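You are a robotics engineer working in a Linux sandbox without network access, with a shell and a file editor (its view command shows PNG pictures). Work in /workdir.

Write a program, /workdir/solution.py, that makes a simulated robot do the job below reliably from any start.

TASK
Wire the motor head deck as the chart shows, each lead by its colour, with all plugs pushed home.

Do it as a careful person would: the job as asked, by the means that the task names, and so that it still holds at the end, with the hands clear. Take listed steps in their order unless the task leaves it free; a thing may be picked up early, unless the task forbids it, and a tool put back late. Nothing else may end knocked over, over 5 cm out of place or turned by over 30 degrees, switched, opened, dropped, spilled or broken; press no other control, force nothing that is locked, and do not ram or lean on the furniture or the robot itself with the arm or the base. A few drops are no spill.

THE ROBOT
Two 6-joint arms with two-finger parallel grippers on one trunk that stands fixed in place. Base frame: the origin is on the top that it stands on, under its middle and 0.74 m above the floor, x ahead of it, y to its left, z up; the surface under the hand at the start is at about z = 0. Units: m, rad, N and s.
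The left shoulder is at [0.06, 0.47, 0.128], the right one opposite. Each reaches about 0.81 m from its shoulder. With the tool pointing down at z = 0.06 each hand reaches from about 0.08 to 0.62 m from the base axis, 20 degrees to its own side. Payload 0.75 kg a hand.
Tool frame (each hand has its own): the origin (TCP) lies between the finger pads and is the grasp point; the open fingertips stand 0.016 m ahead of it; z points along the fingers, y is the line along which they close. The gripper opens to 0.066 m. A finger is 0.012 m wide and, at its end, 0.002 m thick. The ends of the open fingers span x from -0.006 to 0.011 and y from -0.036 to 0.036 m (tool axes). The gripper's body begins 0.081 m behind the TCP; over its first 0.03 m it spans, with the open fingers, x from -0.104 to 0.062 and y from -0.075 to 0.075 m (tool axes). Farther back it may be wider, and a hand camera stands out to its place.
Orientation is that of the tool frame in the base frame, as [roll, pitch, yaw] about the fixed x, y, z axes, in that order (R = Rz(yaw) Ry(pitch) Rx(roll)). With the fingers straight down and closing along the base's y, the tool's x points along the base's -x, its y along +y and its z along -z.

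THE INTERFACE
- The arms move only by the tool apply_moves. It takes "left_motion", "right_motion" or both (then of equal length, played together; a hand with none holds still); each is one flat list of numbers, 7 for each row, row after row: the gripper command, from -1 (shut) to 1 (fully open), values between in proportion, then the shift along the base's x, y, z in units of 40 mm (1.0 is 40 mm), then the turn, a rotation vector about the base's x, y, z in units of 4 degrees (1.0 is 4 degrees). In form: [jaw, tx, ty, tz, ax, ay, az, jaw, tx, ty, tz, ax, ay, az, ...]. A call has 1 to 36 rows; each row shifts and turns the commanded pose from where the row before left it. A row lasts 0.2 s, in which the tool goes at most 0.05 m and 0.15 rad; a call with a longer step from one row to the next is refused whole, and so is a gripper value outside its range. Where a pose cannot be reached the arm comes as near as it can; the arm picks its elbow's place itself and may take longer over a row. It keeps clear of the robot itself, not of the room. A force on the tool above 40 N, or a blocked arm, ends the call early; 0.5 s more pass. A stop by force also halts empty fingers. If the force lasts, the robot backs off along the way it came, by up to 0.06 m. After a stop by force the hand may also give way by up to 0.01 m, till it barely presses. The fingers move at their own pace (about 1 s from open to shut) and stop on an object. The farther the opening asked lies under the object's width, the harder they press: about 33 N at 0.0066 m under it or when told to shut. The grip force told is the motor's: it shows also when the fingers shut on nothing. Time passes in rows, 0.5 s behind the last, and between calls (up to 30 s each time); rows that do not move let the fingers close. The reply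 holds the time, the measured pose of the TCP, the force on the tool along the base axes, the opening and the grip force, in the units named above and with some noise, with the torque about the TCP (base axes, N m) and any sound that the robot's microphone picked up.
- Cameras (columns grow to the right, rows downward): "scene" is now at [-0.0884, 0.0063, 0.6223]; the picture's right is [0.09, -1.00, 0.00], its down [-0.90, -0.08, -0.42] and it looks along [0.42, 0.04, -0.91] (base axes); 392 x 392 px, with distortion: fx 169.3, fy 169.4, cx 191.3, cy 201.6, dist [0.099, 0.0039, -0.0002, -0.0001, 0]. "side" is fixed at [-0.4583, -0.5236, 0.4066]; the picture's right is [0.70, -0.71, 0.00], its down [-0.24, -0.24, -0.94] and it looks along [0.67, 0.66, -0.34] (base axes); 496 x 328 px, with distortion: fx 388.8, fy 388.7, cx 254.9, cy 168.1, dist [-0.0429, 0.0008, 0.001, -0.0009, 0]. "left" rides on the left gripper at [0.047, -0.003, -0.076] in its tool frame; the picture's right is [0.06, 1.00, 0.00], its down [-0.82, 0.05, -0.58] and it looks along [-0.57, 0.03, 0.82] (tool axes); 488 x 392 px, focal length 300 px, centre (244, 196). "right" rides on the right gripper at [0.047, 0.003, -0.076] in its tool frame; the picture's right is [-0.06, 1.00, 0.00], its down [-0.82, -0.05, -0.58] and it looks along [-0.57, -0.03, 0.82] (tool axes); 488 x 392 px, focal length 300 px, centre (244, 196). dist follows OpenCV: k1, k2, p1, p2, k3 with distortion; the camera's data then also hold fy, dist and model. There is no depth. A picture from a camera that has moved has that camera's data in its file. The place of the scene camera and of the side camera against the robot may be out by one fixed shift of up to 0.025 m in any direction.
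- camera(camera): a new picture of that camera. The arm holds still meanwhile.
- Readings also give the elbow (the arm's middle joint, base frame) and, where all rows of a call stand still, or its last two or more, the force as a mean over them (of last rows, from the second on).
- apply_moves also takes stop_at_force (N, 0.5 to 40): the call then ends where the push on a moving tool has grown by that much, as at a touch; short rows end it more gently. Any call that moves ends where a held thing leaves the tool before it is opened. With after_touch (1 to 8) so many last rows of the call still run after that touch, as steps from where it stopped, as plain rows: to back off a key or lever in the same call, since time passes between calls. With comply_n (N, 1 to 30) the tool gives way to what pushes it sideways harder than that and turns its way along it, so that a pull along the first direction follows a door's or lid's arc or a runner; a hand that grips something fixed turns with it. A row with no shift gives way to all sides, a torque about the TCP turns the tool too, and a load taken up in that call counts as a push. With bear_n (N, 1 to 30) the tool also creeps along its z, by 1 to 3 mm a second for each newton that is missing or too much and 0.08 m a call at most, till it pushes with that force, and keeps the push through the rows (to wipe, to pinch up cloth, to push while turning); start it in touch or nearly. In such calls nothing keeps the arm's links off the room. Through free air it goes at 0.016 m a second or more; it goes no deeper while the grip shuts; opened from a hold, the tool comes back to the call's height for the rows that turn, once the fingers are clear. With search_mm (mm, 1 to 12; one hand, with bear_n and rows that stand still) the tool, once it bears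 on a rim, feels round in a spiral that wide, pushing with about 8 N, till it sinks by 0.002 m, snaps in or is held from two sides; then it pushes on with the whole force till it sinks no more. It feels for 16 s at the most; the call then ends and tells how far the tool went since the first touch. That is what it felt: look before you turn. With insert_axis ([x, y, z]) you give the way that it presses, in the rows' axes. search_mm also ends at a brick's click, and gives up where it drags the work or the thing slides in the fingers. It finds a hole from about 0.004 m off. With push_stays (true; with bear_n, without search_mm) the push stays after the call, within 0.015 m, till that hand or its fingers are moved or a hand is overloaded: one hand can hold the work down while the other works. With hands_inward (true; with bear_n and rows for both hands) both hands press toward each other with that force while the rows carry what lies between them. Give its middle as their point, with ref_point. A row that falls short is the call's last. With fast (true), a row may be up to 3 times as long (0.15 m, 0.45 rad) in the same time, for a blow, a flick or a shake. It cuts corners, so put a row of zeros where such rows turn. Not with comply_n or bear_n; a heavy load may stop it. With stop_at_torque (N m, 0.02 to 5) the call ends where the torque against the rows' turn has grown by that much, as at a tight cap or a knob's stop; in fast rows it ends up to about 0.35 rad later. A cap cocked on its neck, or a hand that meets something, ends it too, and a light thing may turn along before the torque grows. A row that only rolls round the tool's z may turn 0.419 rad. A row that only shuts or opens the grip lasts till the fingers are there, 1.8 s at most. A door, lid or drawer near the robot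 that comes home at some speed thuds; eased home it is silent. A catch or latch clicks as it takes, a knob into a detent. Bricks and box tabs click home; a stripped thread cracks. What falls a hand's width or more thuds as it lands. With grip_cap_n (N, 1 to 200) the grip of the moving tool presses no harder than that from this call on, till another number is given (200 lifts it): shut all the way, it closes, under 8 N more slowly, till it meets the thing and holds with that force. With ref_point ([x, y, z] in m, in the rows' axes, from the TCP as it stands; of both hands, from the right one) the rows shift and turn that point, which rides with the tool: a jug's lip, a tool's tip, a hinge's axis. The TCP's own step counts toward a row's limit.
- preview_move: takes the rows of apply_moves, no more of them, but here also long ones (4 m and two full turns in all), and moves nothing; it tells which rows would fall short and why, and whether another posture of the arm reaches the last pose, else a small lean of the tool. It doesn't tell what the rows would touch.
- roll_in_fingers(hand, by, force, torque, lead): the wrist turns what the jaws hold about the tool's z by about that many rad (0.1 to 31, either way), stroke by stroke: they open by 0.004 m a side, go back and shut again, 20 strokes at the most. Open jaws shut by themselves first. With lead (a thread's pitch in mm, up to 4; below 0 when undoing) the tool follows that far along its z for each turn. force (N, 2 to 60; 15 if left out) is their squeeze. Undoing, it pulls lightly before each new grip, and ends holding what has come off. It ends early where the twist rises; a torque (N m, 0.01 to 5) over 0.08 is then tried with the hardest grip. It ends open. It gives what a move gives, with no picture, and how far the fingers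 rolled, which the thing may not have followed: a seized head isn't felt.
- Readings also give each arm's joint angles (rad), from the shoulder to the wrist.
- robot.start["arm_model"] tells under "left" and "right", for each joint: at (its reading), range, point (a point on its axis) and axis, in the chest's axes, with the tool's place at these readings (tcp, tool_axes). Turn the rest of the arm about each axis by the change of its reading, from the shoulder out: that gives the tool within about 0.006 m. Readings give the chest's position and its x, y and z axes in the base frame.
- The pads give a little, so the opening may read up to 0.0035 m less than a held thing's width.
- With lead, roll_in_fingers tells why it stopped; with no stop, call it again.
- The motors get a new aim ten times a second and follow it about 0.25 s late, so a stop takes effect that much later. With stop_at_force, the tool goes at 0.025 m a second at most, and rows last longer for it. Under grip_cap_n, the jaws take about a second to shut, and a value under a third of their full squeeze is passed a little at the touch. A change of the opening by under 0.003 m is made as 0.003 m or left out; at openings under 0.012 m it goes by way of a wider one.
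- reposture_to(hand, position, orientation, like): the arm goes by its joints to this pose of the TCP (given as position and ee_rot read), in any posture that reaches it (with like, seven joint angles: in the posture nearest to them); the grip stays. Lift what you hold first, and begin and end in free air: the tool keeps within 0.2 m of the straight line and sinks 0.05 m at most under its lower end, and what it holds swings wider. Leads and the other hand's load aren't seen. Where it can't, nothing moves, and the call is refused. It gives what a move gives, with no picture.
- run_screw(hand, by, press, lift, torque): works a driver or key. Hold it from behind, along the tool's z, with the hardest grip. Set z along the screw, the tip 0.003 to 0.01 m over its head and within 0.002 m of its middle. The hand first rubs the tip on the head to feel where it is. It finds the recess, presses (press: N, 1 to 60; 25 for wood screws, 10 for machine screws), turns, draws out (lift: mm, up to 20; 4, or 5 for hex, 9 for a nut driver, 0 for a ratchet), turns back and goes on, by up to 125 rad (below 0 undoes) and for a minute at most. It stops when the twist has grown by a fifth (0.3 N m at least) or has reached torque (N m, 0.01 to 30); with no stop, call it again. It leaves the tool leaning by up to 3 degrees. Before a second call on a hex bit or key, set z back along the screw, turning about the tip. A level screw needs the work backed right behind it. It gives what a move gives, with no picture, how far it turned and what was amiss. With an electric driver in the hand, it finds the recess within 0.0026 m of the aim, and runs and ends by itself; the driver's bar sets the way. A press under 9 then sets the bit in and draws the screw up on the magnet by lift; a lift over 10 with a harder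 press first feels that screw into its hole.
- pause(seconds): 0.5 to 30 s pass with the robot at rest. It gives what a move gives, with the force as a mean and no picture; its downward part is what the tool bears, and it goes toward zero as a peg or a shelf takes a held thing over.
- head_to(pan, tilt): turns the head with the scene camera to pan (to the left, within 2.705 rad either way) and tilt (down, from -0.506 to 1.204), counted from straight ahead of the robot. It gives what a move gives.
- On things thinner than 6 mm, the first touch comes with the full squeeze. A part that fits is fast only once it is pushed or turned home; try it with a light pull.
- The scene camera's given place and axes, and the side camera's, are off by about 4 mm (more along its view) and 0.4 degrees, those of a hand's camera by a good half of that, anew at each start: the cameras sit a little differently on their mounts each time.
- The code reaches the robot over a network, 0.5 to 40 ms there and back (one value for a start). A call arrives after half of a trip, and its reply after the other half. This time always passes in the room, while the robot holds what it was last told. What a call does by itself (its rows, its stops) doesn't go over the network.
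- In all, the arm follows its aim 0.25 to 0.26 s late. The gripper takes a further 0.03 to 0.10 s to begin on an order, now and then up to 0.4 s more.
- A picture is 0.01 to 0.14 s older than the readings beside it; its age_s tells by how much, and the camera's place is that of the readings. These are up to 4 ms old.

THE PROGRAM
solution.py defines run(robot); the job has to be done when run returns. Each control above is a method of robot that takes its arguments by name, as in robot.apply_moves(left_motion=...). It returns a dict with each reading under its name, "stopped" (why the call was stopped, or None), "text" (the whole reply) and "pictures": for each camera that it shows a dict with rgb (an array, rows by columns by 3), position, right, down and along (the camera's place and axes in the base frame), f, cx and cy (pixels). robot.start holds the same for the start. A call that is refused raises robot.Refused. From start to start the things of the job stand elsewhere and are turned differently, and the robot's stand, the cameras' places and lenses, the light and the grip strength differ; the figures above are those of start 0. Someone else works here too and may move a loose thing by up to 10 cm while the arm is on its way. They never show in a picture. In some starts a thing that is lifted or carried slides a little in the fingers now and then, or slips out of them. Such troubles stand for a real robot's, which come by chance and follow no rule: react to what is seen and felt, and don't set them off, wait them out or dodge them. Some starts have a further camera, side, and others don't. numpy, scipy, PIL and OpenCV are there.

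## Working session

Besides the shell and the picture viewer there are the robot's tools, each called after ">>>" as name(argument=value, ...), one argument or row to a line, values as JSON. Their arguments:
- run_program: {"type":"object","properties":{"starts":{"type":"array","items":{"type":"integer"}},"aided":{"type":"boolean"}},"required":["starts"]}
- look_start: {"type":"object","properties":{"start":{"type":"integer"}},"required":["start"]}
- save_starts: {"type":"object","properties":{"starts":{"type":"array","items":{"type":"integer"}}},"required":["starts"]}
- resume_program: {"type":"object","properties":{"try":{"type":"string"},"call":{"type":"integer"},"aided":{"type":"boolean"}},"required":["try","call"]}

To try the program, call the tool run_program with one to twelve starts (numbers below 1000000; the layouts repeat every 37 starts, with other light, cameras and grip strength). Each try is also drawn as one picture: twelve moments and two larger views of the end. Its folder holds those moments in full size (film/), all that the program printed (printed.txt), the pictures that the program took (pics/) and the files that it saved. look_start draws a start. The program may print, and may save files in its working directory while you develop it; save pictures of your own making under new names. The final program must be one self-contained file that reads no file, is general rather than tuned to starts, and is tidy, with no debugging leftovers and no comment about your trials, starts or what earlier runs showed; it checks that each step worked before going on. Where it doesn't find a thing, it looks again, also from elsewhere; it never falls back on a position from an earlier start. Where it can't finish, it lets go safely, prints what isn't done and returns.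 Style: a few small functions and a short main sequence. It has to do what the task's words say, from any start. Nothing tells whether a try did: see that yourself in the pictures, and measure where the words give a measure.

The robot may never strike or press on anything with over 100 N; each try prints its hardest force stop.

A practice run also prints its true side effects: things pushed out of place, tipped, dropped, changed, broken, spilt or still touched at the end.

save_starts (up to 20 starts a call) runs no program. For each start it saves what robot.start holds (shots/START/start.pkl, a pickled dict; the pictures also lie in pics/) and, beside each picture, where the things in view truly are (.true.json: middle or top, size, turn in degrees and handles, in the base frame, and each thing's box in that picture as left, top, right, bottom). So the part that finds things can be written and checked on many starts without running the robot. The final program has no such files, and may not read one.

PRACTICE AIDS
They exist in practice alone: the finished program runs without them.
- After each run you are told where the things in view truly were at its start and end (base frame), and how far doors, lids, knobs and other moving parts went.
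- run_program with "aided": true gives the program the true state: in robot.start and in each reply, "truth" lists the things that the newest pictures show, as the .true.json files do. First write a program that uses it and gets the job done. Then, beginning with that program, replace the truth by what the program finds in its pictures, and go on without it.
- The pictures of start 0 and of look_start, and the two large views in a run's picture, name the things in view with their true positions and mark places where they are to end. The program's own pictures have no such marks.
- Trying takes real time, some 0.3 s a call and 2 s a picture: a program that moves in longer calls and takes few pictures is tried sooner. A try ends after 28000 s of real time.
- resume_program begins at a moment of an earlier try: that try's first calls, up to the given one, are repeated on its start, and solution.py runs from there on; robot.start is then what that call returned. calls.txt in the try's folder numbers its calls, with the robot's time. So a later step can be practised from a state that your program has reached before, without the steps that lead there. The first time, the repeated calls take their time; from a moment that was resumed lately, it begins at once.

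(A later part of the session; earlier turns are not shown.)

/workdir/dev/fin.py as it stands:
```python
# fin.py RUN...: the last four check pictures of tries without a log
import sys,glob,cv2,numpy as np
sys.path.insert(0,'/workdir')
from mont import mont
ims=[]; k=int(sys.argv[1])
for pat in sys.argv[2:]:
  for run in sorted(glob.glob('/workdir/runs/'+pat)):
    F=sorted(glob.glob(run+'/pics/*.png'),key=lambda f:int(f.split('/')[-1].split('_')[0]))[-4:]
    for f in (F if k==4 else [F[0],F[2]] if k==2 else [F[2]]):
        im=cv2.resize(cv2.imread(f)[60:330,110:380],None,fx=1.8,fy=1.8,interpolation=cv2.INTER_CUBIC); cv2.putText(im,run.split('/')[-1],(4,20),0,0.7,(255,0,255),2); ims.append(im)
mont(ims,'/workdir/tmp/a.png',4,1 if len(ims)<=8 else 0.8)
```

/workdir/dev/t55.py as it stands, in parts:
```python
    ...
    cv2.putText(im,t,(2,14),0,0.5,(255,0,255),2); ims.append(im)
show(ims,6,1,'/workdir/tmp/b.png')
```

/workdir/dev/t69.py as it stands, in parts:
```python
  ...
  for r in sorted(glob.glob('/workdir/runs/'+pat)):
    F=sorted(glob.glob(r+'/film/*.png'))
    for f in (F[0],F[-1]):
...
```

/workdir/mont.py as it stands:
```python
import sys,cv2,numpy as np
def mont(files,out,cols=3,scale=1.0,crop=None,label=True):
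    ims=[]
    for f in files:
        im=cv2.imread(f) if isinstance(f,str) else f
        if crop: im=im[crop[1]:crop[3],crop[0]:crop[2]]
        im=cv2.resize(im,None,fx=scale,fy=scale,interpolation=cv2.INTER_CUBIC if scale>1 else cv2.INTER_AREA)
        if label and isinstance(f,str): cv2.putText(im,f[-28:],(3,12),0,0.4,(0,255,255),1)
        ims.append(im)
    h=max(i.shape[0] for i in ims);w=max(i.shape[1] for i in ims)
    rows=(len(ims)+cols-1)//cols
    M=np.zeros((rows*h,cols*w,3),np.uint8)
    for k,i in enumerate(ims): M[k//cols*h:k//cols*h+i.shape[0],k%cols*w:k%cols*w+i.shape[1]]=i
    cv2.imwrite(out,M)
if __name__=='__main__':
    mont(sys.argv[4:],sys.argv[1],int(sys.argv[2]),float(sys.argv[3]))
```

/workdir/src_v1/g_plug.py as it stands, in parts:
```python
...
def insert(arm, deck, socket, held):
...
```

View /workdir/tmp/a.png

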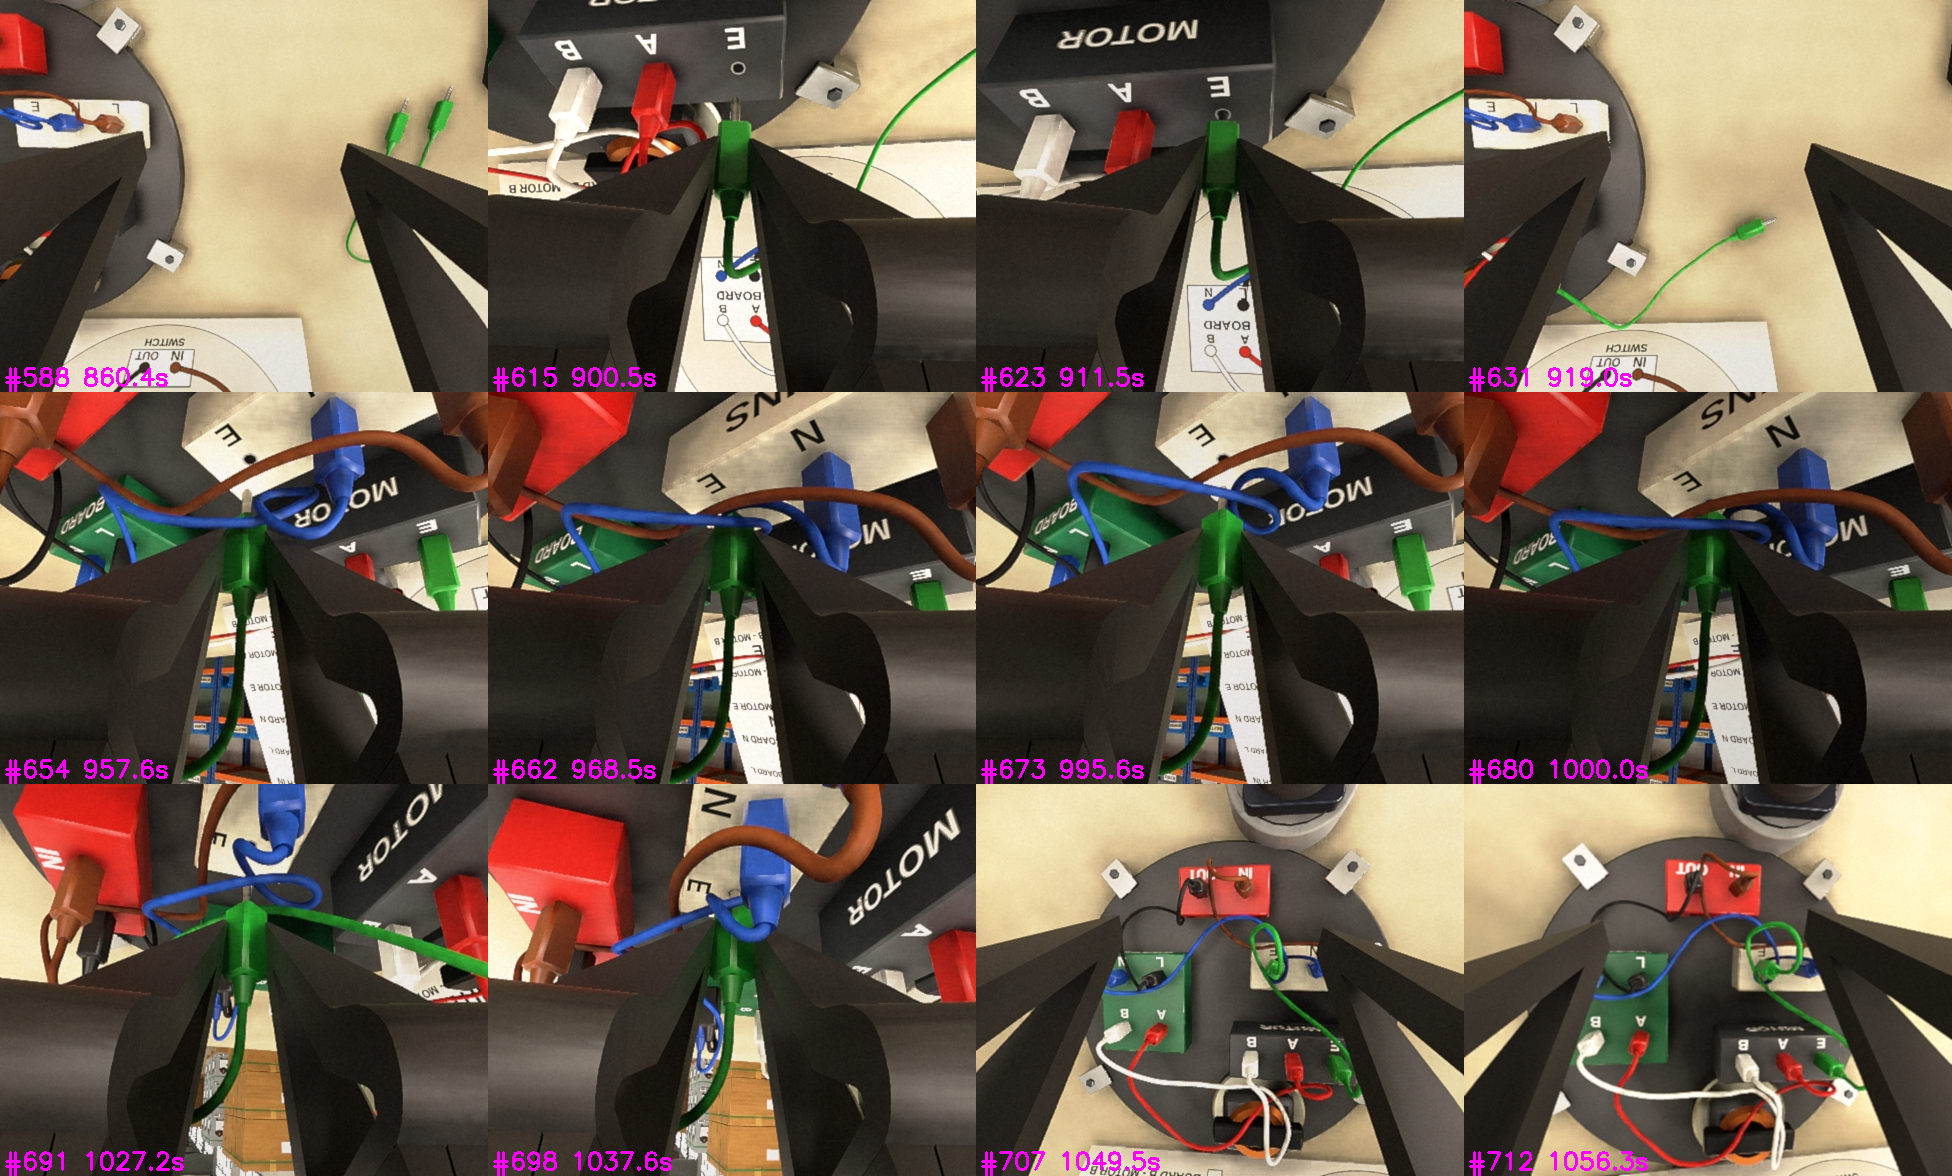

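>>> run_program(
  starts=[207,208],
)

```text
start 207: the program ran to its end; ended at 1102 s after 765 calls; force stops 0; side effects: none; picture: runs/054_start207/film.png
truly, at the start (base frame, m): brown lead middle [0.284, 0.214, 0.002]; brown bullet plug middle [0.187, 0.196, 0.006], turned -71.0 degrees; brown bullet plug middle [0.217, 0.171, 0.006], turned -71.0 degrees; black lead middle [0.362, -0.233, 0.002]; black bullet plug middle [0.282, -0.175, 0.006], turned -116.0 degrees; black bullet plug middle [0.285, -0.215, 0.006], turned -116.0 degrees; blue lead middle [0.291, 0.302, 0.002]; blue bullet plug middle [0.185, 0.304, 0.006], turned -84.0 degrees; blue bullet plug middle [0.203, 0.275, 0.006], turned -83.0 degrees; green lead middle [0.279, 0.352, 0.003]; green bullet plug middle [0.186, 0.385, 0.006], turned -104.0 degrees; green bullet plug middle [0.199, 0.349, 0.006], turned -100.0 degrees; red lead middle [0.266, -0.216, 0.003]; red bullet plug middle [0.179, -0.168, 0.006], turned -72.0 degrees; red bullet plug middle [0.209, -0.194, 0.006], turned -72.0 degrees; white lead middle [0.237, -0.266, 0.002]
truly, at the end (base frame, m): brown lead middle [0.291, 0.032, 0.067]; brown bullet plug middle [0.238, 0.017, 0.054], turned 170.0 degrees; brown bullet plug middle [0.298, 0.104, 0.05], turned -86.0 degrees; black lead middle [0.266, -0.048, 0.059]; black bullet plug middle [0.308, -0.055, 0.05], turned -51.0 degrees; black bullet plug middle [0.238, -0.017, 0.054], turned 116.0 degrees; blue lead middle [0.299, 0.018, 0.079]; blue bullet plug middle [0.308, -0.089, 0.05], turned 165.0 degrees; blue bullet plug middle [0.298, 0.072, 0.05], turned -87.0 degrees; green lead middle [0.344, 0.035, 0.103]; green bullet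 plug middle [0.37, 0.088, 0.064], turned -98.0 degrees; green bullet plug middle [0.298, 0.04, 0.05], turned 69.0 degrees; red lead middle [0.399, 0.006, 0.077]; red bullet plug middle [0.37, 0.056, 0.064], turned -91.0 degrees; red bullet plug middle [0.354, -0.055, 0.05], turned -74.0 degrees; white lead middle [0.355, 0.002, 0.067]
Done: every plug has snapped home as the chart shows.

start 208: the program ran to its end; ended at 950 s after 657 calls; force stops 0; side effects: none; picture: runs/054_start208/film.png
truly, at the start (base frame, m): brown lead middle [0.307, 0.214, 0.003]; brown bullet plug middle [0.221, 0.226, 0.006], turned -111.0 degrees; brown bullet plug middle [0.228, 0.187, 0.006], turned -111.0 degrees; black lead middle [0.318, -0.168, 0.002]; black bullet plug middle [0.218, -0.161, 0.006], turned -76.0 degrees; black bullet plug middle [0.245, -0.189, 0.006], turned -76.0 degrees; blue lead middle [0.377, 0.255, 0.002]; blue bullet plug middle [0.281, 0.306, 0.006], turned -110.0 degrees; blue bullet plug middle [0.288, 0.268, 0.006], turned -110.0 degrees; green lead middle [0.244, 0.34, 0.002]; green bullet plug middle [0.164, 0.381, 0.006], turned -125.0 degrees; green bullet plug middle [0.161, 0.341, 0.006], turned -125.0 degrees; red lead middle [0.248, -0.219, 0.002]; red bullet plug middle [0.139, -0.224, 0.006], turned -79.0 degrees; red bullet plug middle [0.165, -0.254, 0.006], turned -79.0 degrees; white lead middle [0.334, -0.355, 0.002]
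truly, at the end (base frame, m): brown lead middle [0.259, 0.072, 0.067]; brown bullet plug middle [0.298, 0.104, 0.05], turned -87.0 degrees; brown bullet plug middle [0.238, 0.017, 0.054], turned -99.0 degrees; black lead middle [0.269, 0.001, 0.059]; black bullet plug middle [0.308, -0.055, 0.05], turned -52.0 degrees; black bullet plug middle [0.238, -0.017, 0.054], turned -61.0 degrees; blue lead middle [0.286, 0.0, 0.066]; blue bullet plug middle [0.308, -0.089, 0.05], turned -6.0 degrees; blue bullet plug middle [0.298, 0.072, 0.05], turned -88.0 degrees; green lead middle [0.322, 0.091, 0.093]; green bullet plug middle [0.37, 0.088, 0.064], turned -101.0 degrees; green bullet plug middle [0.298, 0.04, 0.05], turned -111.0 degrees; red lead middle [0.374, -0.015, 0.08]; red bullet plug middle [0.37, 0.056, 0.064], turned -180.0 degrees; red bullet plug middle [0.354, -0.055, 0.05], turned -74.0 degrees; white lead middle [0.342, -0.003, 0.072]
Done: every plug has snapped home as the chart shows.
```

```bash
cd /workdir && cmp solution.py runs/054_start208/solution.py && echo same && python3 dev/fin.py 4 '054_*' && ls runs/054_start207/film && python3 - <<'E'
import glob,cv2,sys
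sys.path.insert(0,'/workdir')
from mont import mont
ims=[]
for r in sorted(glob.glob('runs/053_*')+glob.glob('runs/054_*')):
    F=sorted(glob.glob(r+'/film/*.png'))
    for f in (F[0],F[-1]):
        im=cv2.imread(f); im=cv2.resize(im,(480,int(480*im.shape[0]/im.shape[1])))
        cv2.putText(im,r[-3:]+' '+f.split('/')[-1],(4,20),0,0.6,(255,0,255),2); ims.append(im)
h=max(i.shape[0] for i in ims)
ims=[cv2.copyMakeBorder(i,0,h-i.shape[0],0,0,0) for i in ims]
mont(ims,'/workdir/tmp/b.png',4,1.0)
E
```

```text
same
00_0s.png
01_31s.png
02_70s.png
03_118s.png
04_178s.png
05_259s.png
06_365s.png
07_511s.png
08_699s.png
09_817s.png
10_960s.png
11_1102s.png
```

View /workdir/tmp/a.png

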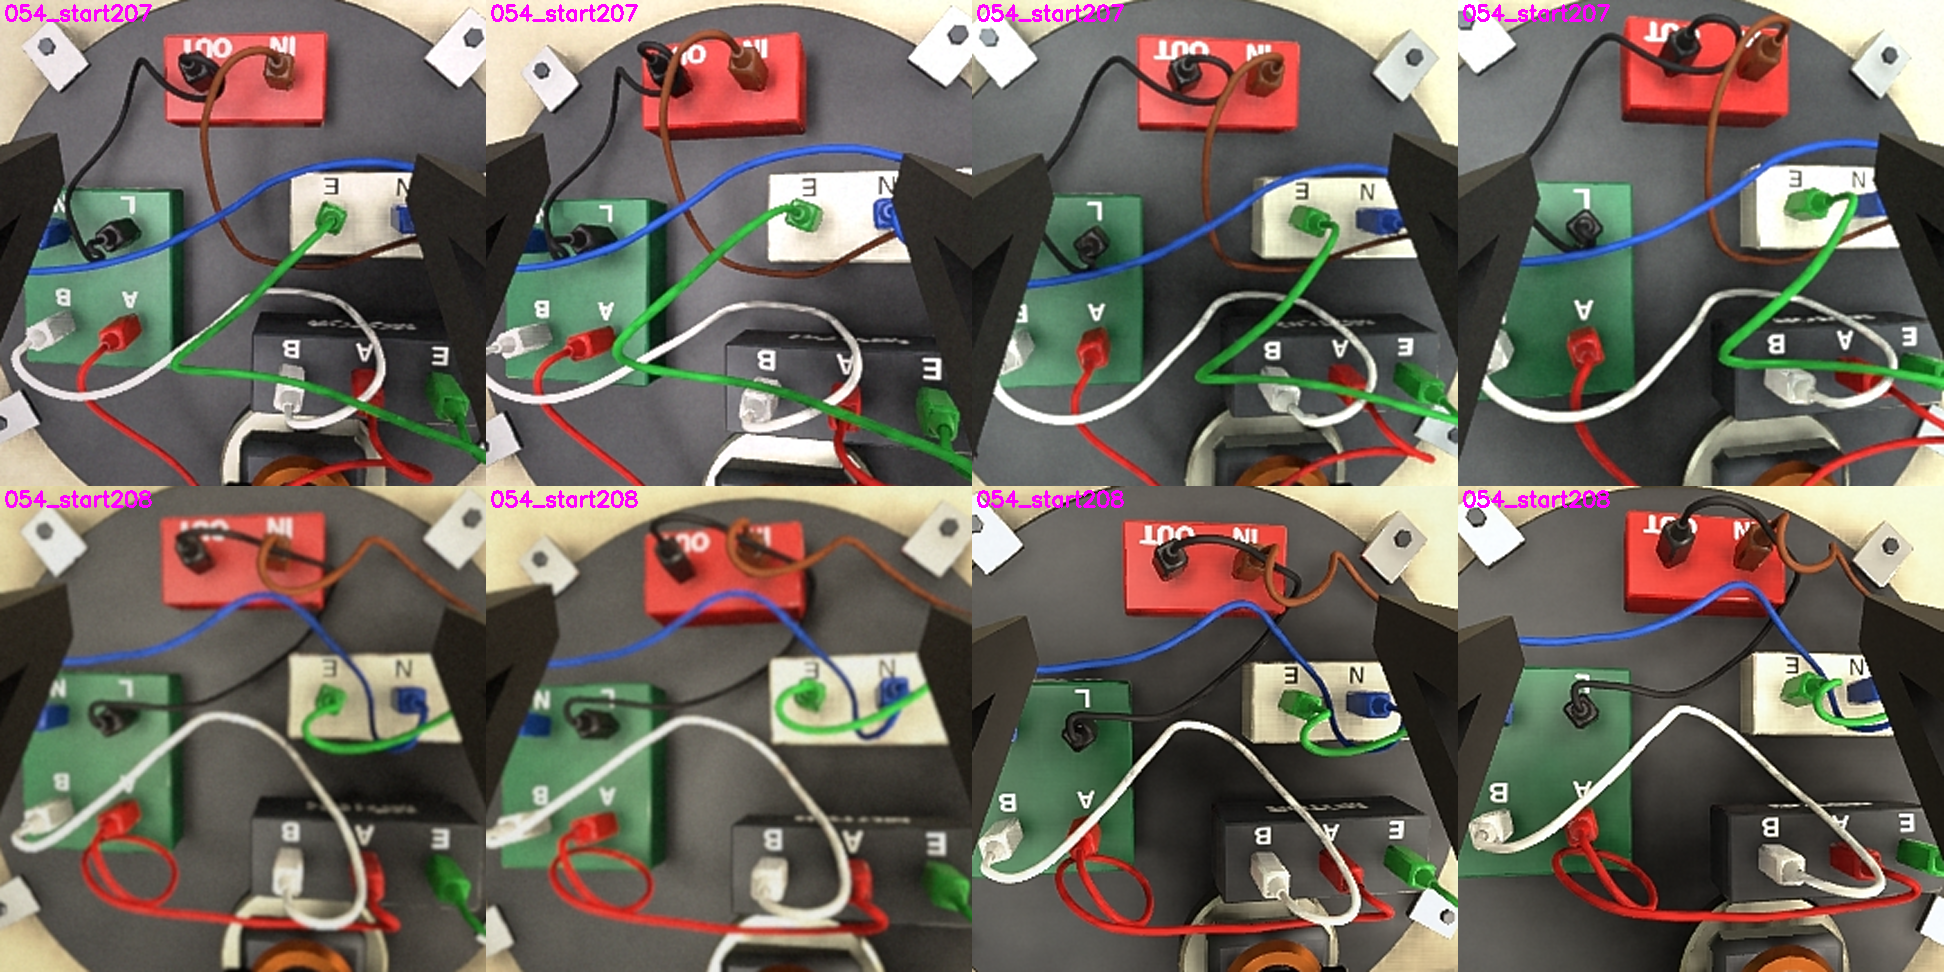

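View /workdir/tmp/b.png

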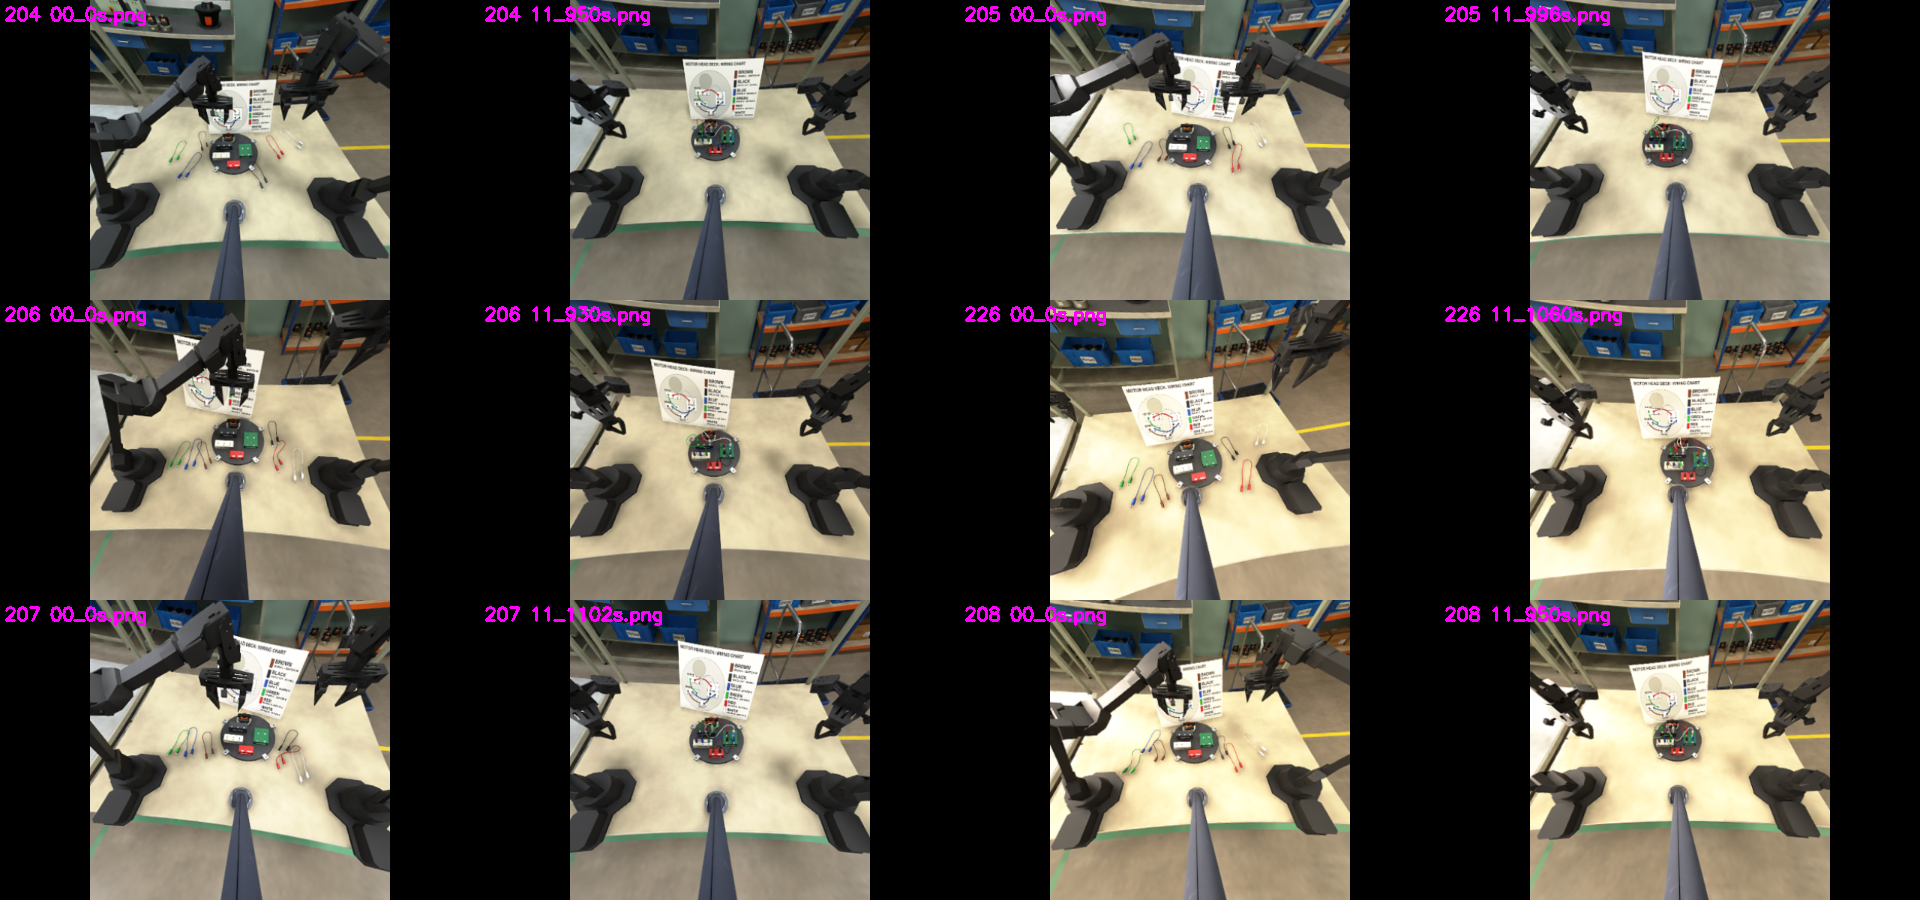

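```bash
cd /workdir && for r in runs/052_* runs/053_* runs/054_*; do echo "== $r $(cmp -s solution.py $r/solution.py && echo same)"; cat $r/printed.txt; done; grep -n "open(\|truth\|imwrite\|pickle" solution.py; python3 -m py_compile solution.py && echo ok
```

```text
== runs/052_start201 same
Done: every plug has snapped home as the chart shows.
== runs/052_start202 same
The blue lead needs another try: the plug does not sit in the fingers as needed.
Done: every plug has snapped home as the chart shows.
== runs/052_start203 same
Done: every plug has snapped home as the chart shows.
== runs/052_start237 same
The brown lead needs another try: the fingers may have caught a cord with the plug.
Done: every plug has snapped home as the chart shows.
== runs/053_start204 same
Done: every plug has snapped home as the chart shows.
== runs/053_start205 same
The black lead needs another try: the fingers may have caught a cord with the plug.
Done: every plug has snapped home as the chart shows.
== runs/053_start206 same
The black lead needs another try: the fingers may have caught a cord with the plug.
The white lead needs another try: the fingers met something beside it.
Done: every plug has snapped home as the chart shows.
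== runs/053_start226 same
The blue lead needs another try: the fingers met something beside it.
Done: every plug has snapped home as the chart shows.
== runs/054_start207 same
Done: every plug has snapped home as the chart shows.
== runs/054_start208 same
Done: every plug has snapped home as the chart shows.
ok
```

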